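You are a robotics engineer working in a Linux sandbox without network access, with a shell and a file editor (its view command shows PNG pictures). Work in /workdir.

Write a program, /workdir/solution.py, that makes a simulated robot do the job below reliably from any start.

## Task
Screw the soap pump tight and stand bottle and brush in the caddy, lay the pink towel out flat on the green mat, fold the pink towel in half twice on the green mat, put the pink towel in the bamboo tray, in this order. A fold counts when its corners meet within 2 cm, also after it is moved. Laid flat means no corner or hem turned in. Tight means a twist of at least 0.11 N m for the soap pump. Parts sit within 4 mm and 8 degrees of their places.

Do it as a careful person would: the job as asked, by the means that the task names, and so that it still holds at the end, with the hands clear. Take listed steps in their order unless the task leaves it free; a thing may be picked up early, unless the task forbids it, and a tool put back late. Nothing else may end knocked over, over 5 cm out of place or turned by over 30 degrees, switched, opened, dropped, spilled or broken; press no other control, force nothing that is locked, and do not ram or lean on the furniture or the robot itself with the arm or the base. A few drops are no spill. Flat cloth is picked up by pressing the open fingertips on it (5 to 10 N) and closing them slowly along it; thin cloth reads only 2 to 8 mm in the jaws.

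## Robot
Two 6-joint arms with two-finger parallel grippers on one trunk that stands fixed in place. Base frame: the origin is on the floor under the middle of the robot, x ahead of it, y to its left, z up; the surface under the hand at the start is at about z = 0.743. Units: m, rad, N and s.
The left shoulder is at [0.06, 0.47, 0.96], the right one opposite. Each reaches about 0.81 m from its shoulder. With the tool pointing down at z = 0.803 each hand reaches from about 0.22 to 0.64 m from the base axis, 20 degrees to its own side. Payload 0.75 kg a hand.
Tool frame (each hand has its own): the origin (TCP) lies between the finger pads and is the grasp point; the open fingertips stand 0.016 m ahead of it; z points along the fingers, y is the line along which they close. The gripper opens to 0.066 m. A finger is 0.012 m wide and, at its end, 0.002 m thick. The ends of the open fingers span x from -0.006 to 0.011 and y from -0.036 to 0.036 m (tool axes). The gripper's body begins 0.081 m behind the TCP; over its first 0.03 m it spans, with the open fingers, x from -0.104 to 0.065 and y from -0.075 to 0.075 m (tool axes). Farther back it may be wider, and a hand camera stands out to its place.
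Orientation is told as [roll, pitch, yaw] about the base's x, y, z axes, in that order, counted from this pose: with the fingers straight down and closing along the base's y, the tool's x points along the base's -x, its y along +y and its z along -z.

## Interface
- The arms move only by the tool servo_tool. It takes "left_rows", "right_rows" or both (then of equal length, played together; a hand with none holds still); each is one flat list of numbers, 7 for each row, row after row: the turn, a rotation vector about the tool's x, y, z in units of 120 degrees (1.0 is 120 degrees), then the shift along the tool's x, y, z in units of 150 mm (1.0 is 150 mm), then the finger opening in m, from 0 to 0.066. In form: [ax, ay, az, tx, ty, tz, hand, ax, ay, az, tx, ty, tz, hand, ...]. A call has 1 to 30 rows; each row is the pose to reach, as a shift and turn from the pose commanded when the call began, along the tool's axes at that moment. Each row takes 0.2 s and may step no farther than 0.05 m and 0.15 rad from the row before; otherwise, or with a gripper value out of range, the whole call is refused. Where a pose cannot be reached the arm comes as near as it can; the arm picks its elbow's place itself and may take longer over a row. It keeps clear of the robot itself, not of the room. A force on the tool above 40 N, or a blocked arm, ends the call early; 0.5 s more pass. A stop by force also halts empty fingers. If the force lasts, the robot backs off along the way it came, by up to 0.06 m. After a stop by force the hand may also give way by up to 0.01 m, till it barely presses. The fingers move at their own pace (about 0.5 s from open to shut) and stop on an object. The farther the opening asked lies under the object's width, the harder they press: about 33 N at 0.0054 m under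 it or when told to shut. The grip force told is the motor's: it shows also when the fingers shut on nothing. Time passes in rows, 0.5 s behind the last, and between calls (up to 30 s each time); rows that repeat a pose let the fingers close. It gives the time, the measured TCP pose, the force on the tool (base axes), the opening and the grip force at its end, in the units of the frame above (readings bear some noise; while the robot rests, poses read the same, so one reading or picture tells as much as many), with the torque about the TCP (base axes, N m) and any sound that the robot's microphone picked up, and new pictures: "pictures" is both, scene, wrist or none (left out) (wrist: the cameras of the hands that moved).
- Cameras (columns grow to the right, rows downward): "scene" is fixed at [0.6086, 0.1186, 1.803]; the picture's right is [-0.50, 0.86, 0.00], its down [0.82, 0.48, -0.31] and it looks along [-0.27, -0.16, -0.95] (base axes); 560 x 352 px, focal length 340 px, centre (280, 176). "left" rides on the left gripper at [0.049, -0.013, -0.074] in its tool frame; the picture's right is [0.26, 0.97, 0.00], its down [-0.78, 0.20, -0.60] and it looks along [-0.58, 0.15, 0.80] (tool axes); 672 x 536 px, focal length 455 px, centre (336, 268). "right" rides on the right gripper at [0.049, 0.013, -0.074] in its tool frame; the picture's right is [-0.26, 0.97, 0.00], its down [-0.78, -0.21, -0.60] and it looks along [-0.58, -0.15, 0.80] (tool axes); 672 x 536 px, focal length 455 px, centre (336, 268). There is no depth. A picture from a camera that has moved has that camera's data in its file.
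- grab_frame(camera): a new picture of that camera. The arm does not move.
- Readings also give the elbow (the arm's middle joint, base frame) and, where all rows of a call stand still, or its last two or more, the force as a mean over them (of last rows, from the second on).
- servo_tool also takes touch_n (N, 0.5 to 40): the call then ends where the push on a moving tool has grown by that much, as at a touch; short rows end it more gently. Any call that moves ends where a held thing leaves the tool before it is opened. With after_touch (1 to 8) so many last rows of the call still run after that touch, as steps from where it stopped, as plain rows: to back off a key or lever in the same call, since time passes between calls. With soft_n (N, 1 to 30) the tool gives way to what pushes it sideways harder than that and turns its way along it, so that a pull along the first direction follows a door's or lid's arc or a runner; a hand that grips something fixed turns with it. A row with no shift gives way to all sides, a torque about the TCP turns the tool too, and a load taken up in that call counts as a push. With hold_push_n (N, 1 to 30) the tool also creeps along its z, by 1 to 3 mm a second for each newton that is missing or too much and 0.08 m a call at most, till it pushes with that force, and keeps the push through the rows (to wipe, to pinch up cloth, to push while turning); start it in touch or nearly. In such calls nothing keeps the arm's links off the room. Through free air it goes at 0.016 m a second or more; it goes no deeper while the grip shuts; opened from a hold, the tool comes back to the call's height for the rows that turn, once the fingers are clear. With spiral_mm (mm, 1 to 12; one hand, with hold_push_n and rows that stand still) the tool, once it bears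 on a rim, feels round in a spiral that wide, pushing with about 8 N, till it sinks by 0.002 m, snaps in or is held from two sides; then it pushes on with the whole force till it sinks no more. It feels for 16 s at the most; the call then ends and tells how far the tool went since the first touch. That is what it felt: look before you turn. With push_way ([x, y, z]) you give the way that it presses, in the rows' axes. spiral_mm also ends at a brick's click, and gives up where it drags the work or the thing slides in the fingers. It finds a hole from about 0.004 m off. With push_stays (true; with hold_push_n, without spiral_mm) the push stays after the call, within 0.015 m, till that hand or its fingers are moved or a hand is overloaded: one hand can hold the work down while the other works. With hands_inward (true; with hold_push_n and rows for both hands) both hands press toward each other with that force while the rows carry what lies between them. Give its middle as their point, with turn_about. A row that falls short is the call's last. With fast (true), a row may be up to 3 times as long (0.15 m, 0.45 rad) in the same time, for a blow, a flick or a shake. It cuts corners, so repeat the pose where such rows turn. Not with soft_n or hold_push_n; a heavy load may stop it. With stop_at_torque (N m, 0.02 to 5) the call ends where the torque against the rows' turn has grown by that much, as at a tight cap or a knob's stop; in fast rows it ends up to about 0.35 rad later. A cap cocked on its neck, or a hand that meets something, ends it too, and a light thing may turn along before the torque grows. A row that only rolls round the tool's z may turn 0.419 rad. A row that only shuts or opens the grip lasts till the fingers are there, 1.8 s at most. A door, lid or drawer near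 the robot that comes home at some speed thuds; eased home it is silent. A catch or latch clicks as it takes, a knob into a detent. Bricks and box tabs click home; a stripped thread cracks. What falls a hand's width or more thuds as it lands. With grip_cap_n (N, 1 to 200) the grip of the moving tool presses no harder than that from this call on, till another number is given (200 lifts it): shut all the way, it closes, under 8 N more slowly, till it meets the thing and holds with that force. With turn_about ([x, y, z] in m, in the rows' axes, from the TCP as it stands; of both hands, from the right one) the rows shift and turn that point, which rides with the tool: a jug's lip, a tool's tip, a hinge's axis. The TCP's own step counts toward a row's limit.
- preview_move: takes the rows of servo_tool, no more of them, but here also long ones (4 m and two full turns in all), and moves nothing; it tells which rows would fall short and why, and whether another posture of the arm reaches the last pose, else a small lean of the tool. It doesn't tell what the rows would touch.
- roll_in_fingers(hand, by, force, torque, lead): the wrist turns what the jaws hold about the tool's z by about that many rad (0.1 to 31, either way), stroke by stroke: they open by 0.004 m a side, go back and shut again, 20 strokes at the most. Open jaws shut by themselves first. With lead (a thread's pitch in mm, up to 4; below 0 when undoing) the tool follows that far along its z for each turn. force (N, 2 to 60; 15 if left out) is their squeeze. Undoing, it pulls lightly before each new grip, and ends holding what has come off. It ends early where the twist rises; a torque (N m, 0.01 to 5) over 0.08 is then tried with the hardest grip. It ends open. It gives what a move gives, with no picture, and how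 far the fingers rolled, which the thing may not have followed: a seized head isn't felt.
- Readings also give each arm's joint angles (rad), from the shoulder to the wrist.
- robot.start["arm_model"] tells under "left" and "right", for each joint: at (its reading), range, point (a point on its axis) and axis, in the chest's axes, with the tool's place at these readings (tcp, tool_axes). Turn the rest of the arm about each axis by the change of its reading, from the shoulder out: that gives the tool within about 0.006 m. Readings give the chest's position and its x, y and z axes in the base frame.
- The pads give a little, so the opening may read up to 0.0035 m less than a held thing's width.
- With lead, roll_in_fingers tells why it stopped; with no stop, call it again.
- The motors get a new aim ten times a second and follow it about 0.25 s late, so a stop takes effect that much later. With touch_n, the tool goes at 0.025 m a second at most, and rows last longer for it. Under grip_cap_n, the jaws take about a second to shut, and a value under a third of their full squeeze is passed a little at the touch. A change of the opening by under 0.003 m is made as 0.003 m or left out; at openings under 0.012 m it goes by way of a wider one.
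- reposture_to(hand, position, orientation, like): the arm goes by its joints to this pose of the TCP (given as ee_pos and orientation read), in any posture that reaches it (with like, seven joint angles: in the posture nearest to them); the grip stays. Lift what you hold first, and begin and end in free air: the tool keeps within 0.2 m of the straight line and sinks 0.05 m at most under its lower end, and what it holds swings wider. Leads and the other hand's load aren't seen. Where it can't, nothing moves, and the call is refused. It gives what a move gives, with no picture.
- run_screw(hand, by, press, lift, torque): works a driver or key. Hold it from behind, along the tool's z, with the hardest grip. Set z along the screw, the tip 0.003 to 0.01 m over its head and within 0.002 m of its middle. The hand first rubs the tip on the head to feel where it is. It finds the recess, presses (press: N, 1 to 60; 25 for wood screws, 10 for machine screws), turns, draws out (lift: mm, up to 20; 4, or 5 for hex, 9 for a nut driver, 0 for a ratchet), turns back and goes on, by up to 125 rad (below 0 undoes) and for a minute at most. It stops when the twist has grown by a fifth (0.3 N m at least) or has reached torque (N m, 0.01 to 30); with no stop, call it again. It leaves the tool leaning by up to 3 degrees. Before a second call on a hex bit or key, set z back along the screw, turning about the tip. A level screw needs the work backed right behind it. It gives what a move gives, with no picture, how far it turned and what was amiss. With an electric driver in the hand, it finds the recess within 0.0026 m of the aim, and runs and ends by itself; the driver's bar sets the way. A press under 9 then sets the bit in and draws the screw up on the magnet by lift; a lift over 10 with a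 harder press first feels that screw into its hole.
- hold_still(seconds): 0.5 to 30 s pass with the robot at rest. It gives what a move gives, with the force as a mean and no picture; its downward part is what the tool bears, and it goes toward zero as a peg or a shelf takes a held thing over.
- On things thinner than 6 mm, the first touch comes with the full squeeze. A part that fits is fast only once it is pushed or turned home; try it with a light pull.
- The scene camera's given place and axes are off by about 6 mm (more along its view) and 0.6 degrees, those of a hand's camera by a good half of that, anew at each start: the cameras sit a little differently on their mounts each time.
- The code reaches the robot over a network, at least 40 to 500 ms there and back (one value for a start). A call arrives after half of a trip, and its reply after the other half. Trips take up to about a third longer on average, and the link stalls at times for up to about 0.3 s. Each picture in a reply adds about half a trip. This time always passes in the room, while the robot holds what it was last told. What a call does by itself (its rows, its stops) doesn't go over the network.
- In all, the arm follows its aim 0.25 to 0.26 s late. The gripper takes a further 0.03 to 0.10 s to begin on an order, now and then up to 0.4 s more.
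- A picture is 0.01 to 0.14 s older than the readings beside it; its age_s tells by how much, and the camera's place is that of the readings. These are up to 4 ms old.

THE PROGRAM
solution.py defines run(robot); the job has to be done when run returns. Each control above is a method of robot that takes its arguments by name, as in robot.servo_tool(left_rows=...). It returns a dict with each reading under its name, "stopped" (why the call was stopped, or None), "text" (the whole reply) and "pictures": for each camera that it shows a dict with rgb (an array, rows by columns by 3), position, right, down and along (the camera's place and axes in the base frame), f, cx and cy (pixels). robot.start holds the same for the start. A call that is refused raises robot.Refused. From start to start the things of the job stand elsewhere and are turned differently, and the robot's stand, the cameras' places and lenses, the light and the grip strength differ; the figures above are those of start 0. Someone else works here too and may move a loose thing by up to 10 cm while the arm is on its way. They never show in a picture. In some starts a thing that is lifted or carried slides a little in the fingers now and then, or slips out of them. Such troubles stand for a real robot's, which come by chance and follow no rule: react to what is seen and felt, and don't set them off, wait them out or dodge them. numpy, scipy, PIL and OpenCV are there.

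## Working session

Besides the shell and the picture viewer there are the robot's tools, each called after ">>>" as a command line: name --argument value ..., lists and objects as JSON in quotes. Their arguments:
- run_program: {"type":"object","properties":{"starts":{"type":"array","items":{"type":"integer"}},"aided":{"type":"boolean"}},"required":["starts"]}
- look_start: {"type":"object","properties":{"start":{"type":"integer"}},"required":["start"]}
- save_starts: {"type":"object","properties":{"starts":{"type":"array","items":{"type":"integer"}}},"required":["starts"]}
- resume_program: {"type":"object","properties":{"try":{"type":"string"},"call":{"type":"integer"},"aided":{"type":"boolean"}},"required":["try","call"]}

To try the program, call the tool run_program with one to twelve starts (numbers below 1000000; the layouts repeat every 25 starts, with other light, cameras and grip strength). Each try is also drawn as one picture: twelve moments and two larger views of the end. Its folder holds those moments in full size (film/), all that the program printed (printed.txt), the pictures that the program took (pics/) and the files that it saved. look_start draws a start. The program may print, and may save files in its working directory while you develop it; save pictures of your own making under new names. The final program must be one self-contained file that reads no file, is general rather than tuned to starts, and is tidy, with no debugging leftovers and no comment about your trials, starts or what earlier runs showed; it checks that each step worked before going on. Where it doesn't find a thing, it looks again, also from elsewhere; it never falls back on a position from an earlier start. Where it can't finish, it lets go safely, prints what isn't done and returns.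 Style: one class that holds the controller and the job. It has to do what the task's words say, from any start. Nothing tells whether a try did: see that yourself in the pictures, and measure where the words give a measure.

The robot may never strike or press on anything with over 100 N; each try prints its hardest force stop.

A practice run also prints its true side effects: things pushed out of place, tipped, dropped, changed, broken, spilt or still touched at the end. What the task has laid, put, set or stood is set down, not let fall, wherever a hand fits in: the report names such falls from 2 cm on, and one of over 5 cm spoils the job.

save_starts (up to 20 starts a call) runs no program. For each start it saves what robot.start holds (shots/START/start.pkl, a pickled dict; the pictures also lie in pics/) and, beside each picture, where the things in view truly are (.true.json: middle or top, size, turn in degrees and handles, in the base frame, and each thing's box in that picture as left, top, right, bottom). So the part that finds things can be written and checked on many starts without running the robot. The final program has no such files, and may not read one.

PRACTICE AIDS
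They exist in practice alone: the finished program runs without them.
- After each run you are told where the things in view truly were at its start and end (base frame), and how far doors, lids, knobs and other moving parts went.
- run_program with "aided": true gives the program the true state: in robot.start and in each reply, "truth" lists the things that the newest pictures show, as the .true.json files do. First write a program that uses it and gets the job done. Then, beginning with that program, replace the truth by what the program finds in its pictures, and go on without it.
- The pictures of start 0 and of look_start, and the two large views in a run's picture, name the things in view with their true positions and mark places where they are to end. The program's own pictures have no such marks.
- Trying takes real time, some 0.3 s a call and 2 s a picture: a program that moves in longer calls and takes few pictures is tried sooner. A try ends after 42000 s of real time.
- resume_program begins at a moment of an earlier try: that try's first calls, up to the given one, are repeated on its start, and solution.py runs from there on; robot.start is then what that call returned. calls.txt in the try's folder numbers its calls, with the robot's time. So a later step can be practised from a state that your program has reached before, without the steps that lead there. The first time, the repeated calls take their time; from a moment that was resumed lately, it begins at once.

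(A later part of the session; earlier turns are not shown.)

```bash
cd /workdir/dev; cat src/j_motion.py; cat devbase.py exp/tw9.py build.sh
```

```text
class Job:
    """The controller of both arms, and the steps of the job."""

    def __init__(self, robot):
        self.robot = robot
        self.reading = robot.start
        self.arm = {hand: self.describe_arm(hand) for hand in HANDS}
        self.white = {}
        self.scene_error = np.zeros(6)
        self.mat = None
        self.things = {}
        self.held = None
        self.cargo = None

    def describe_arm(self, hand):
        start, side = self.robot.start, SIDE[hand]
        links = arm_links(start["arm_model"][hand], np.array(start["chest position"]))
        joints = np.delete(start[hand + "_joint angles"], 2)
        right, along = unit(np.array([0.2558 * side, 0.9667, 0])), unit(np.array([-0.577, 0.1526 * side, 0.8024]))
        picture = start["pictures"][hand]
        camera = SimpleNamespace(position=np.array([0.0485, -0.013 * side, -0.074]),
                                 axes=np.c_[right, np.cross(along, right), along], f=picture["f"],
                                 centre=np.array([picture["cx"], picture["cy"]]) - 0.5)
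        return SimpleNamespace(links=links, camera=camera, offset=np.zeros(6), goal=joints, command=joints,
                               way=np.zeros(6), bias=np.zeros((2, 6)), sure=False, opening=start[hand + "_grip_width"])

    # ------------------------------------------------------------ where the arms are

    def read_joints(self, hand):
        """Joint angles as the motors tell them, refined by the more finely resolved pose reading."""
        rough = np.delete(self.reading[hand + "_joint angles"], 2)
        axes = Rotation.from_euler("xyz", self.reading[hand + "_orientation"]).as_matrix() @ DOWNWARD
        fine = inverse(self.arm[hand].links, np.array(self.reading[hand + "_ee_pos"]), axes, rough, -0.1)
        return fine if fine is not None and np.abs(fine - rough).max() < 0.006 else rough

    def joints(self, hand):
        return self.read_joints(hand) + self.arm[hand].offset

    def pose(self, hand):
        return forward(self.arm[hand].links, self.joints(hand))

    def goal(self, hand):
        return forward(self.arm[hand].links, self.arm[hand].goal)

    def width(self, hand):
        return self.reading[hand + "_grip_width"]

    def solve(self, hand, position, axes, near=None, margin=0.11):
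        arm = self.arm[hand]
        return inverse(arm.links, position, axes, arm.goal if near is None else near, margin)

    def outward(self, hand, point):
        return heading(point - self.arm[hand].links.shoulder)

    def within_reach(self, hand, position, axes):
        links = self.arm[hand].links
        slack = links.upper + links.fore - norm(position - links.hand * axes[:, 2] - links.shoulder)
        return slack > 0.015 and self.solve(hand, position, axes) is not None

    # ------------------------------------------------------------ moving

    def line(self, hand, position, axes=None, step=0.035, start=None):
        """Joint angles along a straight line to a pose."""
        joints = self.arm[hand].goal if start is None else start
        origin, first = forward(self.arm[hand].links, joints)
        swing = np.zeros(3) if axes is None else turn_of(axes @ first.T)
        count = 1 + int(max(norm(position - origin) / step, norm(swing) / (3.5 * step)))
        path = []
        for share in np.arange(1, count + 1) / count:
            joints = self.solve(hand, origin + share * (position - origin), turn(share * swing) @ first, joints, 0.06)
            if joints is None:
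                raise Failure(f"the {hand} hand cannot reach {np.round(position, 3)}")
            path.append(joints)
        return path

    def arc(self, hand, joints, step=0.04, start=None):
        """Joint angles along a straight line in joint space."""
        first = self.arm[hand].goal if start is None else start
        poses = [forward(self.arm[hand].links, first + share * (joints - first)) for share in np.linspace(0, 1, 9)]
        pace = max(max(norm(b[0] - a[0]) / step, norm(turn_of(b[1] @ a[1].T)) / (3.4 * step))
                   for a, b in zip(poses, poses[1:]))
        count = 1 + int(max(8 * pace, np.abs(joints - first).max() / 0.25))
        return list(first + np.arange(1, count + 1)[:, None] / count * (joints - first))

    def commands(self, hand, path):
        """The joint commands that make the sagging, sticking joints follow a path."""
        arm = self.arm[hand]
        previous, way, result = self.joints(hand), arm.way, []
        for joints in path:
            way = np.clip(way + (joints - previous) / 0.004, -1, 1)
            sag, band = sag_and_friction(arm.links, joints)
            bias = arm.bias[0] * (1 - way) / 2 + arm.bias[1] * (1 + way) / 2
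            result.append(np.clip(joints - arm.offset - sag + way * band - bias,
                                  arm.links.limits[:, 0] + 0.01, arm.links.limits[:, 1] - 0.01))
            previous = joints
        arm.way = way
        return result

    def follow(self, paths, openings=None, free=True, **options):
        """Plays joint paths of one or both hands together. Returns why the robot stopped, if it did."""
        count = max(len(path) for path in paths.values())
        tracks = {}
        for hand, path in paths.items():
            arm = self.arm[hand]
            path = list(path) + [path[-1]] * (count - len(path))
            wanted = np.broadcast_to((openings or {}).get(hand, arm.opening), count)
            tracks[hand] = np.c_[[arm.command] + self.commands(hand, path), np.r_[wanted[0], wanted]]
            arm.goal, arm.opening = path[-1], float(wanted[-1])
        stopped = self.play(tracks, **options)
        for hand in paths:
            arm = self.arm[hand]
            if stopped or "hold_push_n" in options or "soft_n" in options:
                arm.goal = self.joints(hand)
            elif free:
                error = np.clip(self.joints(hand) - arm.goal, -0.03, 0.03) * (np.abs(arm.way) == 1)
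                arm.bias = np.clip(arm.bias + error * np.where([arm.way < 0, arm.way > 0], 1.0, 0.4), -0.05, 0.05)
        return stopped

    def play(self, tracks, turn_limit=0.145, **options):
        """Sends tracks of joint commands and openings, split into steps and calls that the robot accepts."""
        pieces = 1
        for hand, track in tracks.items():
            poses = [forward(self.arm[hand].links, row[:6]) for row in track]
            pieces = np.maximum(pieces, [1 + int(max(norm(b[0] - a[0]) / 0.048, norm(turn_of(b[1] @ a[1].T)) / turn_limit))
                                         for a, b in zip(poses, poses[1:])])
        times = np.concatenate([k + np.arange(1, n + 1) / n for k, n in enumerate(pieces)])
        for first in range(0, len(times), 30):
            sent, rows = {}, {}
            for hand, track in tracks.items():
                arm = self.arm[hand]
                sent[hand] = np.array([np.interp(times[first:first + 30], np.arange(len(track)), column)
                                       for column in track.T]).T
                origin, frame = forward(arm.links, arm.command)
                rows[hand + "_rows"] = []
                for row in sent[hand]:
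                    position, axes = forward(arm.links, row[:6])
                    rows[hand + "_rows"] += np.r_[turn_of(frame.T @ axes) / np.radians(120),
                                                  (position - origin) @ frame / 0.15, np.clip(row[6], 0, OPEN)].tolist()
            self.reading = self.robot.servo_tool(**rows, **options)
            stopped = self.reading["stopped"] or ("out of reach" if "out of reach" in self.reading["text"] else None)
            for hand in tracks:
                self.track_command(hand, sent[hand][:, :6], stopped, options)
            if stopped:
                return stopped
        return None

    def track_command(self, hand, sent, stopped, options):
        """Works out what the arm is now commanded to, also where a call ended early or gave way."""
        arm = self.arm[hand]
        yielded = "hold_push_n" in options or "soft_n" in options
        if not stopped and not yielded:
            arm.command = sent[-1]
            return
        joints = self.read_joints(hand)
        neutral = joints - sag_and_friction(arm.links, joints)[0]
        command = sent[-1]
        if stopped:
            track = np.vstack([arm.command, sent])
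            dense = np.vstack([np.linspace(a, b, 20) for a, b in zip(track, track[1:])])
            command = dense[np.argmin(norm((dense - neutral) * [1, 1, 1, 0.3, 0.3, 0.3]))]
        if yielded:
            position, axes = forward(arm.links, neutral)
            position = position + axes[:, 2] * (0.009 + options.get("hold_push_n", 0) / 1400)
            estimate = inverse(arm.links, position, forward(arm.links, command)[1], command, -0.1)
            command = neutral if estimate is None else estimate
        arm.command, arm.way, arm.bias, arm.sure = command, np.zeros(6), arm.bias - arm.bias.mean(0), False

    def resync(self, hand):
        """In free air, makes the arm's command exactly what the controller takes it to be."""
        arm = self.arm[hand]
        position, axes = forward(arm.links, arm.command)
        try:
            self.reading = self.robot.reposture_to(
                hand=hand, position=position.tolist(), like=np.insert(arm.command, 2, 0).tolist(),
                orientation=Rotation.from_matrix(axes @ DOWNWARD).as_euler("xyz").tolist())
        except self.robot.Refused:
            return
        arm.bias, arm.sure = arm.bias - arm.bias.mean(0), True

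    def move(self, hand, position, axes=None, opening=None, step=0.035, **options):
        return self.follow({hand: self.line(hand, position, axes, step)},
                           None if opening is None else {hand: opening}, **options)

    def swing(self, hand, position, axes, opening=None):
        """Goes to a pose through free air by the shortest way of the joints."""
        joints = self.solve(hand, position, axes)
        if joints is None:
            raise Failure(f"the {hand} hand cannot reach {np.round(position, 3)}")
        for _ in range(2):
            stopped = self.follow({hand: self.arc(hand, joints)}, None if opening is None else {hand: opening})
            if self.arm[hand].sure:
                break
            self.resync(hand)
        return stopped

    def travel(self, hand, position, axes, opening=None):
        """Goes to a pose over the top of whatever stands on the table."""
        here, frame = self.goal(hand)
        if norm((position - here)[:2]) < 0.03 and norm(turn_of(axes @ frame.T)) < 0.3 and self.arm[hand].sure:
            return self.move(hand, position, axes, opening)
        if here[2] < SAFE_Z - 0.01:
            self.move(hand, self.pulled_in(hand, at_height(here, SAFE_Z), frame), step=0.045)
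        self.swing(hand, self.pulled_in(hand, at_height(position, max(position[2], SAFE_Z)), axes), axes, opening)
        if position[2] < SAFE_Z:
            self.move(hand, position)

    def pulled_in(self, hand, position, axes):
        """A position, brought nearer to the shoulder if it is out of reach."""
        for pull in np.arange(0, 0.15, 0.005):
            nearer = position - pull * level(self.outward(hand, position))
            if self.within_reach(hand, nearer, axes):
                return nearer
        return position

    def settle(self, hand, sideways=0.001, upright=0.003, tries=6):
        """Nudges the command until the tool really stands at its goal."""
        for _ in range(tries):
            error = self.pose(hand)[0] - self.goal(hand)[0]
            if norm(error[:2]) < sideways and abs(error[2]) < upright:
                return
            self.follow({hand: [self.arm[hand].goal]})

    def set_fingers(self, hand, opening, rows=3, **options):
        """Moves the fingers and leaves the arm's command as it is."""
        arm = self.arm[hand]
        arm.opening = opening
        self.play({hand: np.tile(np.r_[arm.command, opening], (rows + 1, 1))}, **options)
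        if "hold_push_n" in options:
            arm.goal = self.joints(hand)
        return self.width(hand)

    def roll(self, hand, angle, pace=0.38, **options):
        """Turns only the last joint, clockwise as the hand sees it. Returns the angle turned, and any stop."""
        arm = self.arm[hand]
        sense, before = arm.links.sense[5], self.read_joints(hand)[5]
        track = np.tile(np.r_[arm.command, arm.opening], (2 + int(abs(angle) / pace), 1))
        track[:, 5] += np.linspace(0, angle * sense, len(track))
        stopped = self.play({hand: track}, 0.41, **options)
        arm.goal = np.r_[arm.goal[:5], self.joints(hand)[5]]
        return (self.read_joints(hand)[5] - before) * sense, stopped

    def roll_room(self, hand):
        """How far the last joint can still be turned back (negative) and on."""
        arm = self.arm[hand]
        return np.sort((arm.links.limits[5] + [0.12, -0.12] - arm.command[5]) * arm.links.sense[5])

    def park(self, *hands):
        for _ in range(2):
            if not self.follow({hand: self.arc(hand, PARK_POSTURE) for hand in hands}):
                return
            for hand in hands:
                self.resync(hand)

    # ------------------------------------------------------------ cameras

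    def hand_view(self, hand, joints):
        camera = self.arm[hand].camera
        position, axes = forward(self.arm[hand].links, joints)
        return SimpleNamespace(position=position + axes @ camera.position, axes=axes @ camera.axes,
                               f=camera.f, centre=camera.centre, name=hand)

    def look(self, name):
        """A new picture with its camera's corrected place."""
        reply = self.robot.grab_frame(camera=name)
        self.reading = {**self.reading, **reply}
        picture = reply["pictures"][name]
        if name == "scene":
            view = SimpleNamespace(position=np.array(picture["position"]), f=picture["f"], name=name,
                                   axes=np.c_[picture["right"], picture["down"], picture["along"]],
                                   centre=np.array([picture["cx"], picture["cy"]]) - 0.5)
            view = shifted(view, self.scene_error)
        else:
            view = self.hand_view(name, self.joints(name))
            view.opening, view.mount = self.width(name), self.arm[name].camera
        view.rgb, view.white = picture["rgb"], self.white.get(name)
        return view

    def calibrate(self):
        """Finds the mat, the cameras' true places and the joints' zero errors from the mat's edges."""
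        for hand in HANDS:
            self.resync(hand)
        self.follow({hand: self.line(hand, at_height(self.goal(hand)[0], 1.05)) for hand in HANDS},
                    dict.fromkeys(HANDS, OPEN))
        shots = {hand: [] for hand in HANDS}
        for posture in SURVEY_POSTURES:
            self.follow({hand: self.arc(hand, posture) + [posture] for hand in HANDS})
            for hand in HANDS:
                rgb = self.look(hand).rgb
                shots[hand].append((self.read_joints(hand), rgb, *mat_border(rgb, 5)))
        self.park(*HANDS)
        scene = self.look("scene")
        border, table = mat_border(scene.rgb, 3)
        if len(border) < 30:
            raise Failure("the green mat is not in view")
        self.white["scene"] = np.median(table, 0)
        for hand in HANDS:
            table = np.vstack([shot[3] for shot in shots[hand]])
            self.white[hand] = np.median(table, 0)
            mean = np.mean([shot[1][..., 1] for shot in shots[hand]], 0, dtype=np.float32)
            self.arm[hand].camera = fit_mount(self.arm[hand].camera, cv2.GaussianBlur(mean, (0, 0), 1))
        self.fit_arms(shots, scene, border)

    def fit_arms(self, shots, scene, border):
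        flat = on_plane(scene, border, MAT_Z)[:, :2]
        middle, size, angle = cv2.minAreaRect(flat.astype(np.float32))
        first = np.r_[middle, wrap(np.radians(angle) + (size[0] > size[1]) * np.pi / 2, np.pi)]
        cameras = {hand: self.arm[hand].camera for hand in HANDS}
        spread = np.r_[[0.05] * 3, [0.008] * 3, [0.01] * 3,
                       ([0.02, 0.008, 0.008, 0.03, 0.03, 0.04] + [0.0003] * 3 + [0.002] * 3) * 2]

        def misfit(x):
            mat = first + x[:3]
            parts = [x / spread * 3, border_misfit(shifted(scene, x[3:9]), border, mat)]
            for hand, own in zip(HANDS, x[9:].reshape(2, 12)):
                self.arm[hand].camera = shifted(cameras[hand], own[6:])
                parts += [border_misfit(self.hand_view(hand, joints + own[:6]), pixels[::2], mat)
                          for joints, _, pixels, _ in shots[hand]]
            return np.concatenate(parts)

        def robust(x, scale):
            values = misfit(x)
            seen = values[len(x):]
            return np.r_[values[:len(x)], np.sign(seen) * scale * np.sqrt(np.log1p((seen / scale) ** 2))]

        x = np.zeros(len(spread))
        for scale in (20, 5, 1.5):
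            x = least_squares(robust, x, args=(scale,), x_scale=spread, max_nfev=12).x
        if np.median(np.abs(misfit(x))) > 1.5:
            raise Failure("the cameras do not agree on where the mat is")
        self.mat, self.scene_error = first + x[:3], x[3:9]
        for hand, own in zip(HANDS, x[9:].reshape(2, 12)):
            self.arm[hand].offset = own[:6]
            self.arm[hand].goal = self.arm[hand].goal + own[:6]

# ======================= development only =======================
import pickle, time, os, sys
np.set_printoptions(precision=4,suppress=True,linewidth=170)
def mm(v): return np.round(np.asarray(v)*1000,1)
OPTIONS={}
class TimeUp(BaseException): pass
class Dev(Job):
    cap=4500; cycle=0
    def __init__(self,robot):
        self.resumed=robot.start['time_s']>0.5
        self.t0=time.time(); self.lags=[]; self.views=[]; self.verbose=False
        if self.resumed:
            s0=pickle.load(open('/workdir/shots/0/start.pkl','rb')); real=robot.start
            robot.start={**s0,**real,'pictures':s0['pictures'],'arm_model':s0['arm_model']}
        super().__init__(robot)
        try: self.variant=int(os.getcwd().split('start')[-1])
        except Exception: self.variant=0
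        self.key='%.4f_%.4f_%.1f'%(robot.start['left_ee_pos'][0],robot.start['right_ee_pos'][1],robot.start['pictures'].get('scene',{}).get('f',0))
        self.truths={t['name']:t for t in robot.start.get('truth',[])}
    def say(self,*a):
        with open('log.txt','a') as f: print('[%5.1f]'%self.reading['time_s'],*a,file=f)
        if a and str(a[0]).isupper() and a[0]!='TOWEL': print('[%5.1f r%4.0f]'%(self.reading['time_s'],time.time()-self.t0),*a,flush=True)
    def truth(self,name,cam='scene'):
        if cam: self.look(cam)
        return self.truths.get(name)
    def look(self,name):
        v=super().look(name)
        for t in self.reading.get('truth',[]): self.truths[t['name']]=t
        d={k:w for k,w in vars(v).items() if k!='rgb'}; d['t']=self.reading['time_s']; d['truth']=self.reading.get('truth'); d['n']=len(self.views)
        d['pose']={h:self.pose(h) for h in HANDS}; d['white']=self.white.get(name); d['mat']=self.mat; d['width']={h:self.width(h) for h in HANDS}
        os.makedirs('v',exist_ok=True); cv2.imwrite('v/%03d_%s.png'%(d['n'],name),v.rgb[...,::-1]); self.views.append(d); v.n=d['n']
        pickle.dump(self.views,open('views.pkl','wb')); return v
    def follow(self,paths,openings=None,free=True,**o):
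        if time.time()-self.t0>self.cap: raise TimeUp()
        before={h:self.read_joints(h) for h in paths}
        s=super().follow(paths,openings,free,**o)
        for h in paths:
            a=self.arm[h]
            if not s and not o and free: self.lags.append((h,before[h],self.read_joints(h),a.command.copy(),a.way.copy(),np.array(paths[h][-2] if len(paths[h])>1 else before[h])-paths[h][-1]))
            if self.verbose or s: self.say(h,len(paths[h]),'at',mm(self.pose(h)[0]),'err',mm(self.pose(h)[0]-forward(a.links,paths[h][-1])[0]),'F',self.reading[h+'_contact_force'],'w',mm(self.width(h)),(s or '')[:200])
        return s
    def state(self,name):
        pickle.dump({k:v for k,v in vars(self).items() if k not in('variant','robot','reading','t0','views','lags','resumed')},open(name+'.pkl','wb')); self.say('state',name,'time',self.reading['time_s'])
    def restore(self,path): vars(self).update(pickle.load(open('/workdir/runs/'+path+'.pkl','rb')))
    def adopt(self,path,sync=HANDS):
        self.restore(path)
        for h in HANDS:
            a=self.arm[h]; q=self.read_joints(h); a.goal=self.joints(h); a.command=q-sag_and_friction(a.links,q)[0]; a.way=np.zeros(6); a.bias*=0
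            a.opening=self.width(h) if self.width(h)>.02 else 0.
            if h in sync: self.resync(h)
    def quick(self):
        f='/workdir/dev/cal/'+self.key+'.pkl'
        if os.path.exists(f):
            c=pickle.load(open(f,'rb')); self.mat,self.scene_error,self.white=c[:3]
            for h in HANDS:
                self.resync(h); self.arm[h].offset,self.arm[h].camera=c[3][h]; self.arm[h].goal=self.arm[h].goal+self.arm[h].offset
            self.follow({h:self.line(h,at_height(self.goal(h)[0],1.05)) for h in HANDS}); self.park(*HANDS)
        else:
            self.calibrate()
            pickle.dump((self.mat,self.scene_error,self.white,{h:(self.arm[h].offset,self.arm[h].camera) for h in HANDS}),open('cal_'+self.key+'.pkl','wb'))
        self.say('mat',self.mat)
    def tw(self):
        t=self.truth('pink towel')
        if t: self.say('TOWEL',np.int32(mm(t['own_corners'])).tolist(),t['lies_open'],t['top_z'],'tips',[np.int32(mm(self.pose(h)[0]+self.pose(h)[1]@FINGERTIP)).tolist() for h in HANDS],[float(mm(self.width(h))) for h in HANDS])
        return t
    def mark(self,name):
        t=self.truth('pink towel')
        if t: self.say('@'+name,[np.round(mm(t['own_corners']),1).tolist(),{h:mm(self.pose(h)[0]+self.pose(h)[1]@FINGERTIP).tolist() for h in HANDS},{h:float(mm(self.width(h))) for h in HANDS}])
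    def true_pose(self,shape):
        t=self.truths.get({'brush':'nail brush','caddy':'stone caddy',FILLED.name:'stone caddy','tray':'bamboo tray',DISPENSER.name:'soap bottle'}.get(shape.name,shape.name))
        return t
    def seen(self,shape,pose,quality=None,before=None):
        t=self.true_pose(shape)
        if pose is None: self.say('  see',shape.name,'NONE'); return
        c=placed(pose,np.array({'soap pump':[.0055,0,.0215],'caddy':[0,0,.017],FILLED.name:[0,0,.017],'brush':[0,0,.033],'tray':[0,0,.011]}.get(shape.name,[0,0,.054])))
        self.say('  see',shape.name,mm(pose[0]).tolist(),'tilt %.0f'%np.degrees(np.arccos(np.clip(pose[1][2,2],-1,1))),'err',t and mm(c-t['centre']).tolist(),'' if quality is None else 'q %.2f'%quality,'' if before is None else 'moved %s'%mm(pose[0]-before[0]).tolist())
    def truth_line(self,*shapes):
        if not self.truths: return
        self.look('left'); self.say('  true',*[(s.name[-5:],np.int32(mm(t['centre'])).tolist(),t['yaw'],t['tilt']) for s in shapes for t in [self.true_pose(s)] if t],'F',self.reading['left_contact_force'],'T',self.reading['left_ft_torque'])
    def option(self,name,*values):
        v=values[OPTIONS.get(name,lambda n,c:0)(self.variant,self.cycle)%len(values)]; self.say('option',name,v); return v
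    def pushing(self): return self.variant%3!=2
    def tail(self):
        return ' | '.join(l for l in self.reading['text'].split('\n') if not l.startswith(('left_','right_','chest','time_s','truth')))[:500]
    def done(self): pickle.dump(self.lags,open('lags.pkl','wb'))
def true_corners(j): return np.array(j.truths['pink towel']['own_corners'])
def report(j,name):
    C=true_corners(j)[j.order]; D=norm(C[:,None,:2]-C[:,:2]); j.say(name,mm(D.max()),np.int32(mm(C-C[0])).tolist()); return D.max()
def lab(j,attempt,tops,bases,shifts,ways,aims,layers):
    """truth decides the shifts; order = L1 near right, L2 far right, L3 far left, L4 near left"""
    j.mark('check'); L=true_corners(j)[j.order]; v=j.variant+j.cycle; rng=np.random.default_rng(v*10+attempt+layers)
    if layers==2: pairs={'left':(L[2],L[3]),'right':(L[1],L[0])}; true={h:ways[h]@(b-t) for h,(t,b) in pairs.items()}; T={h:p[0] for h,p in pairs.items()}
    else:
        W=L@ways['right'].T; true={'right':(W[:2].max(0)+W[:2].min(0))/2-W[2:].mean(0)}; T={'right':L[3]}; aims={'right':[0,0]}
    err={h:true[h]-aims[h] for h in tops}; worst=max(map(norm,err.values()))
    j.say('MATCH',layers,attempt,'true gap',{h:mm(g).tolist() for h,g in true.items()},'err',mm(worst),'top err',[mm(ways[h]@(tops[h]-T[h])).tolist() for h in tops])
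    if worst>.07: raise Failure('too far off')
    extra=attempt==1 and worst<.008 and j.reading['time_s']<(420 if layers==2 else 480)
    if attempt>0 and not extra and (worst<.006 or attempt>=3+(layers==2) or (attempt>=2 and worst<.009)): return True
    for h in tops:
        shifts[h]=(err[h]-extra*rng.uniform([-.012,-.003],[.012,.008]))@ways[h]
        if norm((tops[h]-T[h])[:2])>.012: tops[h]=T[h]+.003*ways[h].sum(0); j.say('override',h)
    j.release=[(1.,0),(0,0),(.6,0)][v%3]
    if layers==2: j.how=[(.056,.055,.022,1.,(.045,.06)),(.046,.065,.022,1.,(.045,.06))][v//3%2]
    else: j.how=[(.062,.15,.04,1.,(.07,.11)),(.062,.15,.03,1.,(.045,.06))][v//3%2]
    j.say('shift',layers,j.release,j.how,{h:mm(shifts[h][:2]).tolist() for h in tops})
Job.lab=lab
def stack_option(j,k):
    v=j.variant+k; j.release=[(1.,0),(.6,0),(0,0)][j.variant%3]
    j.how=[(.4,.014,.6,.028,1.),(.4,.018,.6,.035,.5),(.55,.018,.6,.028,.5),(.45,.014,.6,.022,1.)][v%4]; j.say('stack',j.release,j.how)
def towel(j):
    global lies_flat
    real=lies_flat; t=[0]
    lies_flat=lambda s: real(s) or (j.reading['time_s']>t[0]+260 and s.area>.96*TOWEL.prod())
    for attempt in range(9):
        try:
            t[0]=j.reading['time_s']
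            sheet=j.spread_towel(); j.say('FLAT',j.truths['pink towel']['lies_open']); j.state('flat%d'%j.cycle)
            C=true_corners(j); j.order=[int(np.argmax(C[:,:2]@w)) for w in ([-1,-1],[1,-1],[1,1],[-1,1])]; j.say('order',j.order); j.mark('flat')
            corners=j.fold_long(sheet); j.state('fold1_%d'%j.cycle)
            j.fold_across(corners); sheet=j.survey(4); e=report(j,'FOLD2'); j.state('fold2_%d'%j.cycle)
            for k in range(3):
                if e>.05: raise Failure('spoilt')
                if j.reading['time_s']>600: break
                stack_option(j,k); j.move_stack(sheet,np.array([.35,.04,MAT_Z]),level(-np.pi/2)); sheet=j.survey(4); e=report(j,'MOVED')
            stack_option(j,3); j.stow(sheet); j.survey(4); report(j,'TRAY')
            j.watch('right',j.things['tray'][0],.34,0.,0.); return
        except Failure as e:
            j.say('RETRY',e); j.tw(); j.cycle+=1
            j.drop_towel()
def run(robot):
    j=Dev(robot); j.cap=5600; j.quick()
    try:
        scene=j.look('scene')
        for s in (BOTTLE,BRUSH,CADDY): j.notice(scene,s)
        towel(j)
    except Failure as e: j.say('FAIL',e)
    except TimeUp: j.say('TIMEUP')
    j.done()
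#!/bin/bash
# build.sh [experiment]  -> solution.py
cd /workdir/dev
for f in /workdir/runs/*/cal_*.pkl; do [ -f "$f" ] && cp -n "$f" cal/$(basename $f | sed 's/^cal_//'); done
cat src/[a-y]_*.py > lib.py
if [ -n "$1" ]; then cat lib.py devbase.py exp/$1.py > ../solution.py; else cat lib.py src/z_run.py > ../solution.py; fi
python3 -m py_compile ../solution.py && echo built $1 $(date)
```

```bash
cd /workdir/dev; cat src/m_things.py
```

```text
    # ------------------------------------------------------------ finding the small things

    def drawn(self, view, *shapes):
        """The part of a picture that these things cover, with a margin."""
        parts = [placed(self.things[shape.name], part) for shape in shapes if shape.name in self.things
                 for part in shape.parts + shape.bulk]
        return cv2.dilate(silhouette(view, parts).view(np.uint8), np.ones((7, 7), np.uint8)) > 0

    def notice(self, view, shape, track=False):
        """Notes where a thing rests, if a picture shows it. Tracking, its last pose is tried first."""
        last, pose, quality = self.things.get(shape.name), None, 0
        hidden = self.drawn(view, *[CADDY] * (shape is PUMP))
        if track:
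            pose, quality = fit_outline(view, shape, last, CLOSE_BY, hidden)
            pose = at_height(pose[0], last[0][2]), pose[1]
        if quality < 0.75:
            pose = find(view, shape, self.mat, hidden)
            if pose is not None and shape in (PUMP, DISPENSER) and pose[1][2, 2] > 0.9 and view.name != "scene":
                pose = pose[0], facing_nozzle(view, pose[0] + (shape is DISPENSER) * SCREWED)
        if pose is not None:
            self.things[shape.name] = pose
        self.seen(shape, pose, quality)
        return pose is not None

    def middle(self, shape):
        return placed(self.things[shape.name], shape.middle)

    def upright(self, shape):
        return self.things[shape.name][1][2, 2] > 0.9

    def locate(self, shape):
        """Looks for a thing where it was last, then with the scene camera, then all over the table."""
        def close_look(spot):
            distance = norm((spot - self.arm["left"].links.shoulder)[:2])
            return self.notice(self.watch("left", spot, 0.3, np.clip(2 * distance - 0.45, 0, 0.4)), shape, shape is FILLED)

        if shape.name in self.things and close_look(self.middle(shape)):
            return
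        self.park("left")
        if self.notice(self.look("scene"), shape) and close_look(self.middle(shape)):
            return
        for x, y in ((0.3, 0.4), (0.47, 0.4), (0.64, 0.4), (0.64, 0.22), (0.47, 0.22), (0.3, 0.22), (0.3, 0.03), (0.47, 0.03)):
            if close_look(np.array([x, y, TABLE_Z + 0.03])) and close_look(self.middle(shape)):
                return
        raise Failure(f"the {shape.name} was not found")

    # ------------------------------------------------------------ taking, carrying and setting down

    def columns(self, but):
        """Upright cylinders (x, y, top, radius) that hold the small things, except one."""
        return np.array([[*placed(pose, np.array(middle)) + radius * UP, radius] for name, pose in self.things.items()
                         if SHAPES[name] is not but for middle, radius in SHAPES[name].columns]).reshape(-1, 4)

    def has_room(self, position, axes, opening, shape, margin, hand="left"):
        """Whether a hand can come to a pose from above without touching anything but a thing."""
        if not all(self.within_reach(hand, position + rise * UP, axes) for rise in (0, 0.035)):
            return False
        points, columns = placed((position, axes), gripper_points(opening)), self.columns(shape)
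        beside = norm(points[:, None, :2] - columns[:, :2]) - columns[:, 3]
        platform = np.maximum(points[:, 0] - PLATFORM_X, points[:, 2] - PLATFORM_Z)
        own_base = norm((points - self.arm[hand].links.shoulder)[:, :2]) - BASE_RADIUS
        return (np.all(np.maximum(beside, 2 * (points[:, 2:] - columns[:, 2])) > margin)
                and min(platform.min(), own_base.min()) > margin
                and points[:, 2].min() > ground_height(self.mat, position) + 0.001)

    def upright_grips(self, shape, feet, grip, opening):
        """Tool poses with one common lean that hold a round thing standing at each of several places."""
        for margin in (0.014, 0.007, 0.0):
            for lean in np.radians(sorted(range(-32, 53, 4), key=lambda lean: abs(lean - 1))):
                poses = []
                for foot in feet:
                    frames = (tool_axes(self.outward("left", foot) + spin, lean)
                              for spin in np.radians(sorted(range(-135, 136, 15), key=abs)))
                    options = ((foot + grip[0] * UP - axes @ [PAD_X, 0, grip[1]], axes) for axes in frames)
                    poses.append(next((pose for pose in options if self.has_room(*pose, opening, shape, margin)), None))
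                if all(poses):
                    return poses
        raise Failure(f"there is no room to hold the {shape.name}")

    def collar_grip(self, shape, pose, height):
        """A tool pose over the pump's collar, with the nozzle between the fingers."""
        out = self.outward("left", pose[0])
        for lean in np.radians(np.arange(0, 30, 4)):
            for flip in (0, np.pi):
                axes = tool_axes(out + flip + wrap(heading(pose[1][:, 0]) - out, np.pi), lean, out)
                if self.upright(shape) and self.has_room(pose[0] + height * UP, axes, 0.055, shape, 0.002):
                    return pose[0] + height * UP, axes
        raise Failure(f"there is no room to hold the {shape.name}")

    def take(self, shape, plan, opening, force, hover):
        """Grips a thing with the left hand as a plan for its pose says, following it if it is moved meanwhile."""
        for _ in range(5):
            first = self.things[shape.name]
            spot, frame = plan(first)
            self.travel("left", self.pulled_in("left", spot - hover * frame[:, 2] + 0.012 * frame[:, 0], frame), frame, opening)
            for _ in range(2):
                if not self.notice(self.look("left"), shape, track=True):
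                    self.locate(shape)
                    break
                if not alike(first, self.things[shape.name], 0.007, 0.25):
                    break
                swing = about_z(heading((self.things[shape.name][1] @ first[1].T)[:, 0]))
                position, axes = self.middle(shape) + swing @ (spot - placed(first, shape.middle)), swing @ frame
                self.move("left", position - 0.8 * hover * axes[:, 2], axes)
            else:
                return self.close_on(shape, position, axes, force)
        raise Failure(f"the {shape.name} could not be approached")

    def close_on(self, shape, position, axes, force):
        """The last stretch of a grip, corrected by a look between the fingers."""
        expected = self.things[shape.name]
        stopped = self.move("left", position, axes, step=0.012)
        pose, quality = fit_outline(self.look("left"), shape, expected, CLOSE_BY, reach=0.005)
        self.seen(shape, pose, quality)
        if stopped or quality < 0.4:
            raise Failure(f"the {shape.name} is not between the fingers")
        shift = placed(pose, shape.middle) - placed(expected, shape.middle)
        self.move("left", position + np.clip(shift, [-0.01, -0.01, 0], 0.01))
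        self.settle("left", 0.0012, 0.002, 4)
        origin, frame = in_frame(self.pose("left"), pose)
        width = self.set_fingers("left", 0.0, 7, grip_cap_n=force)
        self.say("grip", shape.name, mm(width), mm(origin))
        if abs(width - shape.width) > 0.005:
            raise Failure(f"the {shape.name} could not be gripped")
        self.held = origin - np.array([0, origin[1] - frame[1, 2] * (origin @ frame[:, 2]), 0]), frame
        self.cargo, self.things[shape.name] = shape, pose

    def foot(self):
        return placed(self.pose("left"), self.held[0])

    def check_hold(self):
        shape = self.cargo
        self.things[shape.name] = compose(self.pose("left"), self.held)
        if self.width("left") < shape.width - 0.008:
            self.cargo = None
            raise Failure(f"the {shape.name} slipped from the fingers")

    def turned_like(self, axes):
        """The left tool's axes, turned about the vertical to face the way these do."""
        first = self.goal("left")[1]
        return about_z(heading((axes @ first.T)[:, 0])) @ first

    def carry(self, position, axes):
        """Carries the held thing to above a tool pose, by the way on which it can stay lowest."""
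        shape, (start, first) = self.cargo, self.goal("left")
        columns, swing = self.columns(shape), heading((axes @ first.T)[:, 0])
        spin = self.spin("left") + swing - wrap(self.outward("left", position) - self.outward("left", start))
        swing += wrap(spin) - spin
        body = placed(compose((start, first), self.held), np.vstack(shape.parts + shape.bulk))
        under, radius = start[2] - body[:, 2].min(), norm((body - self.foot())[:, :2]).max()
        shares = np.linspace(0, 1, 2 + int(max(norm(position - start) / 0.022, abs(swing) / 0.12)))
        frames = [about_z(share * swing) @ first for share in shares]
        aside = np.cross(unit(at_height(position - start, 0)), UP)
        options = []
        for bow in np.linspace(-0.16, 0.16, 9):
            points = start + shares[:, None] * (position - start) + bow * np.sin(np.pi * shares)[:, None] * aside
            feet = points + [frame @ self.held[0] for frame in frames]
            near = norm(feet[:, None, :2] - columns[:, :2]) < columns[:, 3] + radius + 0.02
            floor = np.where(near, columns[:, 2], MAT_Z).max(1, initial=MAT_Z) + 0.015 + under
            floor[-1] = max(floor[-1], position[2])
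            points[:, 2] = (floor - 0.02 * np.maximum(np.abs(np.subtract.outer(*[np.arange(len(floor))] * 2)) - 1, 0)).max(1)
            fine = all(self.has_room(point, frame, shape.width, shape, 0.004) for point, frame in zip(points[1:-1], frames[1:-1]))
            options.append((points[:, 2].mean() + 0.05 * abs(bow) + (not fine), points))
        cost, points = min(options, key=lambda option: option[0])
        if cost > 1.5:
            points = options[4][1]
            points[:, 2] = np.maximum(points[:, 2], columns[:, 2].max() + 0.015 + under)
        path = []
        for point, frame in zip(points, frames):
            path += self.line("left", self.pulled_in("left", point, frame), frame, 0.033, path[-1] if path else None)
        stopped = self.follow({"left": path})
        self.check_hold()
        if stopped:
            raise Failure(f"the way of the {shape.name} was blocked")

    def put_down(self, foot, axes=None):
        """Carries the held thing's foot to a spot of the mat and sets it down there."""
        here, first = self.goal("left")
        if axes is None:
            swing = self.outward("left", foot) - self.outward("left", here) - self.spin("left")
            frames = [about_z(swing + extra) @ first for extra in np.radians(sorted(range(-135, 136, 15), key=abs))]
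            axes = next((frame for frame in frames
                         if self.has_room(foot - frame @ self.held[0], frame, OPEN, self.cargo, 0.005)), frames[0])
        self.carry(foot - axes @ self.held[0], axes)
        self.set_down(foot - axes @ self.held[0])

    def set_down(self, position):
        """Lowers what the left hand holds until it rests, and lets go."""
        shape = self.cargo
        self.move("left", position + 0.008 * UP, step=0.01)
        self.settle("left", 0.003, 0.002, 2)
        self.check_hold()
        self.move("left", position - 0.001 * UP, step=0.003, free=False)
        self.things[shape.name] = compose((position, self.goal("left")[1]), self.held)
        self.let_go()

    def let_go(self):
        """Opens the left hand and draws it back from what stands between its fingers."""
        self.cargo = None
        self.set_fingers("left", min(OPEN, max(self.arm["left"].opening, self.width("left") + 0.022)), 4)
        here, axes = self.goal("left")
        if here[2] < SAFE_Z:
            self.move("left", self.pulled_in("left", here - 0.07 * axes[:, 2], axes), step=0.02)

    def recover(self):
        """After a step has failed: sets down what is held, and gets both hands clear."""
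        if self.cargo:
            lying = not self.upright(self.cargo)
            spot = LYING_SPOT + 0.02 * UP if lying else BOTTLE_SPOT if self.cargo in (BOTTLE, DISPENSER) else STANDING_SPOT
            self.resync("left")
            try:
                self.put_down(spot)
            except Failure:
                pass
        self.let_go()
        if self.goal("right")[0][2] < SAFE_Z:
            self.release_bottle()

    def persist(self, step, *arguments, attempts=4):
        """Does a step, and begins it anew where it fails."""
        for attempt in range(attempts):
            try:
                return step(*arguments)
            except Failure as failure:
                self.say("RETRY", failure)
                self.recover()
                if attempt == attempts - 1:
                    raise

    # ------------------------------------------------------------ fitting one thing into another

    def sight(self, base, mouth):
        """Measures the held thing and another in one picture. Returns the offset from its foot to a spot of the other."""
        shape, view = self.cargo, self.look("left")
        self.check_hold()
        pose, quality = fit_outline(view, shape, self.things[shape.name], IN_HAND, reach=0.005)
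        self.seen(shape, pose, quality, self.things[shape.name])
        if quality > 0.6:
            self.things[shape.name], self.held = pose, in_frame(self.pose("left"), pose)
        hidden = self.drawn(view, *(other for other in SHAPES.values() if other not in (base, CADDY)))
        pose, quality = fit_outline(view, base, self.things[base.name], CLOSE_BY * [1, 1, 0.5, 1, 1, 0.3], hidden)
        self.seen(base, pose, quality, self.things[base.name])
        if quality > 0.3:
            self.things[base.name] = pose
        elif base is FILLED:
            quality = fit_outline(view, DISPENSER, self.in_hole(DISPENSER, base), CLOSE_BY / 2, self.drawn(view, shape), 0.004)[1] / 2
        return placed(self.things[base.name], mouth) - self.foot(), quality

    def press_down(self, distance):
        """Lowers the left hand in short steps straight over its spot, until it has gone so far or bears on something."""
        spot = self.goal("left")[0]
        aim = spot.copy()
        for height in np.arange(0.004, distance + 0.008, 0.004):
            aim[2] = spot[2] - height
            stopped = self.move("left", aim, step=0.0021, free=False)
            drift = self.pose("left")[0] - at_height(spot, aim[2])
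            if stopped or drift[2] > 0.006:
                return
            aim -= np.clip(0.5 * drift, -0.0008, 0.0008)

    def seat(self, base, mouth, axes, depth, play, aside=0.0):
        """Brings the held thing's foot over an opening of another thing and lowers it in by a depth."""
        def aim(offset):
            frame = self.goal("left")[1]
            frame = turn(turn_between((frame @ self.held[1])[:, 2], UP)) @ frame
            return placed(self.things[base.name], mouth) + offset - frame @ self.held[0], frame

        axes = self.turned_like(axes)
        self.carry(placed(self.things[base.name], mouth) + 0.025 * UP + aside * axes[:, 0] - axes @ self.held[0], axes)
        self.set_fingers("left", 0.0, 4)
        if self.sight(base, mouth)[1] < 0.3:
            raise Failure(f"the {base.name} is not where it was")
        for nudge in ([0, 0, 0], [0, 0, 0], [1, 0, 0], [-1, 0, 0], [0, 1, 0], [0, -1, 0]):
            self.move("left", *aim(0.014 * UP), step=0.02)
            self.sight(base, mouth)
            self.move("left", *aim(0.005 * UP + play * axes @ nudge), step=0.005)
            self.settle("left", 0.0006, 0.003, 6)
            self.say("settled", mm(self.pose("left")[0] - self.goal("left")[0])); self.truth_line(self.cargo, base)
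            self.press_down(depth + 0.005)
            sunk = self.sight(base, mouth)[0]
            self.say("sunk", mm(sunk)); self.truth_line(self.cargo, base)
            if sunk[2] > 0.3 * depth:
                return
        raise Failure(f"the {self.cargo.name} does not go into its place")

    # ------------------------------------------------------------ the pump, the bottle and the brush

    def fetch_bottle(self):
        """Stands the bottle on the mat, where both hands reach it."""
        def grips(pose):
            return self.upright_grips(BOTTLE, [pose[0], BOTTLE_SPOT], (0.06, 0.0), OPEN)

        self.take(BOTTLE, lambda pose: grips(pose)[0], OPEN, 25, 0.085)
        self.put_down(BOTTLE_SPOT)

    def lay_pump(self):
        """Lays the pump on the mat with its head pointing away from the left shoulder."""
        def plan(pose):
            collar, along = placed(pose, 0.011 * UP), heading(pose[1][:, 2])
            out = self.outward("left", collar)
            for margin in (0.008, 0.0):
                for off, lean in sorted(((off, lean) for off in (0, -15, 15, -30, 30, -75, 75) for lean in range(0, 45, 4)),
                                        key=lambda option: 1.5 * abs(option[0]) + option[1]):
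                    axes = tool_axes(along + np.radians(off), np.radians(lean), out)
                    for rise in (0.0, 0.003, 0.006):
                        position = collar + rise * UP - axes @ [PAD_X, 0, 0.007]
                        if self.has_room(position, axes, 0.048, PUMP, margin):
                            return position, axes
            raise Failure("there is no room to hold the soap pump")

        self.take(PUMP, plan, 0.048, 15, 0.06)
        swing = about_z(self.outward("left", LYING_SPOT) - heading(self.things[PUMP.name][1][:, 2]))
        self.put_down(LYING_SPOT + 0.0195 * UP, swing @ self.goal("left")[1])

    def stand_pump(self):
        """Takes the lying pump with the hand leaning back, and swings it upright."""
        pose = self.things[PUMP.name]
        axes = tool_axes(heading(pose[1][:, 2]), np.radians(-38))
        position = placed(pose, 0.0125 * UP) - axes @ [PAD_X, 0, 0.008]
        self.travel("left", position - 0.04 * axes[:, 2], axes, 0.05)
        self.close_on(PUMP, position, axes, 10)
        frame = tool_axes(self.outward("left", STANDING_SPOT), np.radians(50))
        rim = placed(self.held, lathed((15.7, 0)))
        end = at_height(STANDING_SPOT - frame @ self.held[0], MAT_Z - (rim @ frame.T)[:, 2].min())
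        path = self.line("left", position + 0.03 * UP)
        self.follow({"left": path + self.line("left", end + 0.025 * UP, frame, start=path[-1])})
        self.set_down(end)

    def hold_bottle(self, shape):
        """The right hand grips the bottle from the side."""
        pose = self.things[shape.name]
        axes = tool_axes(self.outward("right", pose[0]) + 0.35, np.radians(85))
        grip = 0.066 * UP - axes @ [PAD_X, 0, 0.004]
        self.travel("right", pose[0] + grip - 0.08 * axes[:, 2] + 0.005 * UP, axes, OPEN)
        for back in (0.04, 0.0):
            pose, quality = fit_outline(self.look("right"), shape, pose, CLOSE_BY * [1, 1, 1.5, 3, 3, 1], reach=0.012)
            self.seen(shape, pose, quality, self.things[shape.name])
            if quality < 0.35:
                raise Failure("the soap bottle is not where it was")
            self.move("right", pose[0] + grip - back * axes[:, 2], step=0.012)
        self.settle("right", tries=3)
        if abs(self.set_fingers("right", 0.0, 7, grip_cap_n=25) - BOTTLE.width) > 0.005:
            raise Failure("the soap bottle could not be held")

    def release_bottle(self):
        self.set_fingers("right", OPEN)
        here, axes = self.goal("right")
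        self.move("right", here - 0.08 * axes[:, 2], step=0.02)
        self.move("right", at_height(self.goal("right")[0], SAFE_Z))
        self.park("right")

    def put_on_pump(self):
        """Brings the bottle and the pump to the mat, and seats the pump on the bottle's neck."""
        self.locate(BOTTLE)
        if norm((self.things[BOTTLE.name][0] - BOTTLE_SPOT)[:2]) > 0.02:
            self.fetch_bottle()
        for _ in range(4):
            self.locate(PUMP)
            pose = self.things[PUMP.name]
            if self.upright(PUMP):
                break
            aside = wrap(heading(pose[1][:, 2]) - self.outward("left", LYING_SPOT))
            if abs(aside) < 0.3 and norm((pose[0] - LYING_SPOT)[:2]) < 0.025:
                self.stand_pump()
            else:
                self.lay_pump()
        self.take(PUMP, lambda pose: self.collar_grip(PUMP, pose, COLLAR_GRIP), 0.055, 30, 0.065)
        self.hold_bottle(BOTTLE)
        self.seat(BOTTLE, NECK, tool_axes(self.outward("left", BOTTLE_SPOT) + 0.5), 0.0065, 0.0012)
        del self.things[PUMP.name]
        self.things[DISPENSER.name] = self.things.pop(BOTTLE.name)

    def take_dispenser(self):
        self.take(DISPENSER, lambda pose: self.collar_grip(DISPENSER, pose, SCREWED[2] + COLLAR_GRIP), 0.055, 30, 0.06)

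    def regrip_collar(self, spot, back):
        """Opens the left hand, turns it back by an angle, and takes the collar anew with the fingers upright."""
        position = at_height(spot, self.pose("left")[0][2])
        self.set_fingers("left", OPEN)
        self.move("left", position, self.unleaned("left"))
        self.roll("left", -back)
        if not self.arm["left"].sure:
            self.resync("left")
        self.move("left", position, self.unleaned("left"))
        self.settle("left", 0.0012, 0.002, 3)
        if abs(self.set_fingers("left", 0.0, 6, grip_cap_n=30) - PUMP.width) > 0.005:
            raise Failure("the soap pump could not be gripped")
        self.move("left", position - 0.003 * UP, free=False)

    def tighten(self, spot):
        """Screws the seated pump tight. The hand goes back by half turns, which keep the nozzle between its fingers."""
        if norm(self.goal("left")[1][:2, 2]) > 0.05:
            self.regrip_collar(spot, 0.0)
        stops = 0
        for _ in range(16):
            turned, stopped = self.roll("left", self.roll_room("left")[1], 0.2, stop_at_torque=0.2)
            self.say("stroke %.2f" % turned, mm(self.pose("left")[0]), mm(self.width("left")), (stopped or "")[:90]); self.truth_line(PUMP, BOTTLE)
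            if self.width("left") < PUMP.width - 0.005:
                raise Failure("the soap pump slipped from the fingers")
            stops = stops + 1 if stopped and turned < 0.6 else int(bool(stopped))
            if stops == 2:
                return
            if not stopped or self.roll_room("left")[1] < 1.0:
                self.regrip_collar(spot, np.pi)
        raise Failure("the soap pump does not get tight")

    def screw_on_pump(self):
        if DISPENSER.name in self.things:
            self.locate(DISPENSER)
            self.take_dispenser()
            self.cargo = None
            self.hold_bottle(DISPENSER)
        else:
            self.put_on_pump()
            self.cargo = None
        self.state("on")
        self.tighten(self.foot())
        self.let_go()
        self.release_bottle()

    def in_hole(self, shape, caddy):
        return placed(self.things[caddy.name], HOLES[shape.name] - 0.026 * UP), np.eye(3)

    def stand_in_caddy(self, shape, caddy):
        def grips(pose):
            return self.upright_grips(shape, [pose[0], self.in_hole(shape, caddy)[0] + 0.002 * UP], (0.055, 0.006), 0.05)

        self.locate(caddy)
        self.locate(shape)
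        if shape is BRUSH:
            self.take(shape, lambda pose: grips(pose)[0], 0.05, 25, 0.06)
            axes = grips(self.things[shape.name])[1][1]
        else:
            self.take_dispenser()
            out = self.outward("left", self.in_hole(shape, caddy)[0])
            axes = tool_axes(out + wrap(heading(self.things[caddy.name][1][:, 1]) - out, np.pi))
        self.seat(caddy, HOLES[shape.name], axes, 0.026, 0.003, 0.03)
        self.let_go()
        place = self.in_hole(shape, caddy)
        pose, quality = fit_outline(self.look("left"), shape, place, CLOSE_BY)
        self.seen(shape, pose, quality, place)
        if quality < 0.5 or norm(pose[0] - place[0]) > 0.012:
            raise Failure(f"the {shape.name} does not stand in the caddy")

    def fill_caddy(self):
        scene = self.look("scene")
        for shape in (CADDY, BOTTLE, BRUSH, PUMP):
            self.notice(scene, shape)
        self.persist(self.screw_on_pump)
        self.state("tight")
        self.persist(self.stand_in_caddy, DISPENSER, CADDY)
        del self.things[DISPENSER.name]
        self.things[FILLED.name] = self.things.pop(CADDY.name)
        self.persist(self.stand_in_caddy, BRUSH, FILLED)
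        self.rise("left")
```

```bash
cd /workdir/dev; cat /tmp/g1.py; ls /workdir/runs | tail -40; cat /tmp/t.py; grep -h "@rough\|@apex\|@check\|@flat" /workdir/runs/024_start100/log.txt | head -20
```

```text
import re,glob,sys,ast,numpy as np
f=lambda a:str(np.int32(np.round(a)).tolist()).replace(' ','')
def marks(r):
    out=[]
    for l in open(r+'/log.txt'):
        m=re.match(r'\[ *([\d.]+)\] (\S+) ?(.*)',l)
        if not m: continue
        if m[2].startswith('@'):
            C,T,W=ast.literal_eval(m[3]); out.append((m[2][1:],float(m[1]),np.array(C),{h:np.array(t) for h,t in T.items()},W))
        else: out.append((m[2],float(m[1]),m[3]))
    return out
if __name__=='__main__':
  for r in sorted(glob.glob('/workdir/runs/%s_*'%sys.argv[1])):
    M=marks(r); order=None
    for i,m in enumerate(M):
        if m[0]=='order': order=ast.literal_eval(m[2])
        if m[0]=='shift' and m[2].startswith('2'):
            chk=[x for x in M[:i] if x[0]=='check'][-1]; seq=[]
            for x in M[i:]:
                if x[0] in('shut','lifted','over','pinned','opened','check'): seq.append(x)
                if x[0]=='check': break
            if len(seq)<6: continue
            sh=ast.literal_eval(m[2][m[2].index('{'):]); print(r[-3:],m[2][2:m[2].index('{')])
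            for h,t,b in (('left',2,3),('right',1,0)):
                C0=chk[2][order]; s=''
                for x in seq:
                    C=x[2][order]
                    s+=' %s T%s B%s'%(x[0][:3],f(np.r_[(C[t]-C0[t])[:2],C[t,2]-743]),f(np.r_[(C[b]-C0[b])[:2],C[b,2]-743])) if x[0] in('shut','over','opened','check') else ''
                print('   ',h[0],'want',f(sh[h]),'z0',f(C0[[t,b],2]-743),'w',seq[1][4][h],s)
021_start108
021_start3
021_start4
021_start6
022_start109
022_start110
022_start111
022_start112
022_start113
022_start114
022_start115
022_start116
022_start117
022_start118
022_start12
022_start3
023_start100
023_start101
023_start102
023_start103
023_start104
023_start105
023_start106
023_start107
023_start108
023_start109
023_start110
023_start111
024_start107
024_start108
024_start109
024_start110
024_start111
024_start112
024_start113
024_start114
024_start115
024_start116
024_start117
024_start118
import sys; sys.path.insert(0,'/workdir/dev')
from mock import *
OPTIONS={}
Mock.option=lambda s,n,*v:v[OPTIONS.get(n,lambda k,c:0)(s.variant,0)%len(v)]
Mock.resync=lambda s,h:None; Mock.pushing=lambda s:s.variant%3!=2; Mock.tail=lambda s:''
exec(open('/workdir/dev/exp/tw9.py').read())
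def mask(x,y,sx,sy,yaw=0):
    L=(GRID-[x,y,0])@about_z(yaw); return (abs(L[...,0])<sx/2)&(abs(L[...,1])<sy/2)
def sheet(j,*a): return sheet_of(mask(*a))
tip0=lib.cloth_tip; rng=np.random.default_rng(0)
for k,mat in enumerate([(.38,-.005,0),(.43,.045,0),(.43,-.005,0),(.38,.045,0)]*4):
    j=Mock(mat); j.loud=k==int(sys.argv[1]); j.variant=100+k; j.reading={h+'_contact_force':[0,0,0] for h in HANDS}; j.scene=None
    j.things={FILLED.name:(j.on_mat(-.08,.315,0.0),about_z(k))}
    hy=[-.23,.15][k//8]; heap=(norm(GRID[...,:2]-[.66,hy])<.08)|mask(.64,hy+.07,.08,.08,.8)
    lib.cloth_map=lambda v,z:(heap,~heap)
    off=[np.r_[rng.uniform(-.08,.08,2),-rng.uniform(.33,.44)]]
    def ray(v):
        hold=max(HANDS,key=lambda h:j.fingertip(h)[2]); t=j.fingertip(hold)+off[0]; p=project(v,t)
        if not(5<p[0]<667 and 5<p[1]<531): print(k,'tip out of view',p)
        return v.position,unit(t-v.position)
    lib.lowest_ray=ray; lib.hanging_middle=lambda v,t,w,h:t
    sbs=j.side_by_side
    def side(h):
        n={x:len(j.trail[x]) for x in HANDS}; d0=norm(j.fingertip('left')-j.fingertip('right')); sbs(h)
        m=min(len(j.trail[x])-n[x] for x in HANDS); P=[[ (lambda p,R:p+R@FINGERTIP)(*forward(j.arm[x].links,q)) for q in j.trail[x][-m:]] for x in HANDS]
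        j.say('dist',mm(d0),mm(norm(np.subtract(*P))),'minz',np.array(P)[...,2].min()); off[0]=np.r_[rng.uniform(-.08,.08,2),-.49]
    j.side_by_side=side
    lib.cloth_tip=lambda c,d,n=None:tip0(c,d,n) if n is not None and n[0]>.5 else (n,-d)
    h=HANDS[k//4%2]; lib.top_flap=lambda v,m:(h,np.array([.29,m+.1*SIDE[h],0]))
    j.notice=lambda *a:True; j.things['tray']=(j.on_mat(-.01,-.39),np.eye(3))
    xc=mat[0]+np.clip(.4-mat[0],-.022,.022); yc=mat[1]-.015
    try:
        j.shake_out(sheet_of(heap)); j.park(*HANDS); j.say('--- again'); lib.cloth_tip=tip0
        j.lay_again(sheet(j,xc,yc,.297,.435,.1),1); j.park(*HANDS); j.say('--- again')
        j.lay_again(sheet(j,xc,yc,.297,.435,-.1),-1); j.park(*HANDS); j.say('--- fold')
        heap=mask(xc,yc,.297,.435,.03)
        lib.stack_corner=lambda v,g,w:(g-.008*w[0]-.005*w[1],g+.01*w[0])
        def lab(j,a,tops,bases,shifts,ways,aims,layers):
            j.release=(1.,0); j.how=(.056,.055,.022,1.,(.045,.06)) if layers==2 else (.062,.15,.03,1.,(.07,.11)); return a>0
        Job.lab=lab
        corners=j.fold_long(sheet_of(heap)); j.say('--- fold2')
        x=xc-.07; heap=mask(x,.04,.15,.22)
        j.fold_across(corners); j.park(*HANDS); j.say('--- stow')
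        s=sheet_of(heap); stack_option(j,0)
        j.move_stack(s,np.array([.35,.04,MAT_Z]),level(-np.pi/2)); j.park(*HANDS)
        j.stow(s); j.park(*HANDS); j.watch('right',j.things['tray'][0],.34,0.,0.); j.drop_towel()
        print(k,round(j.t),'maxstep',[round(np.abs(np.diff(j.trail[h],axis=0)).max(),2) for h in HANDS])
    except Failure as e:
        import traceback; print(k,e,[f.name for f in traceback.extract_tb(e.__traceback__)])grep: /workdir/runs/024_start100/log.txt: No such file or directory
```

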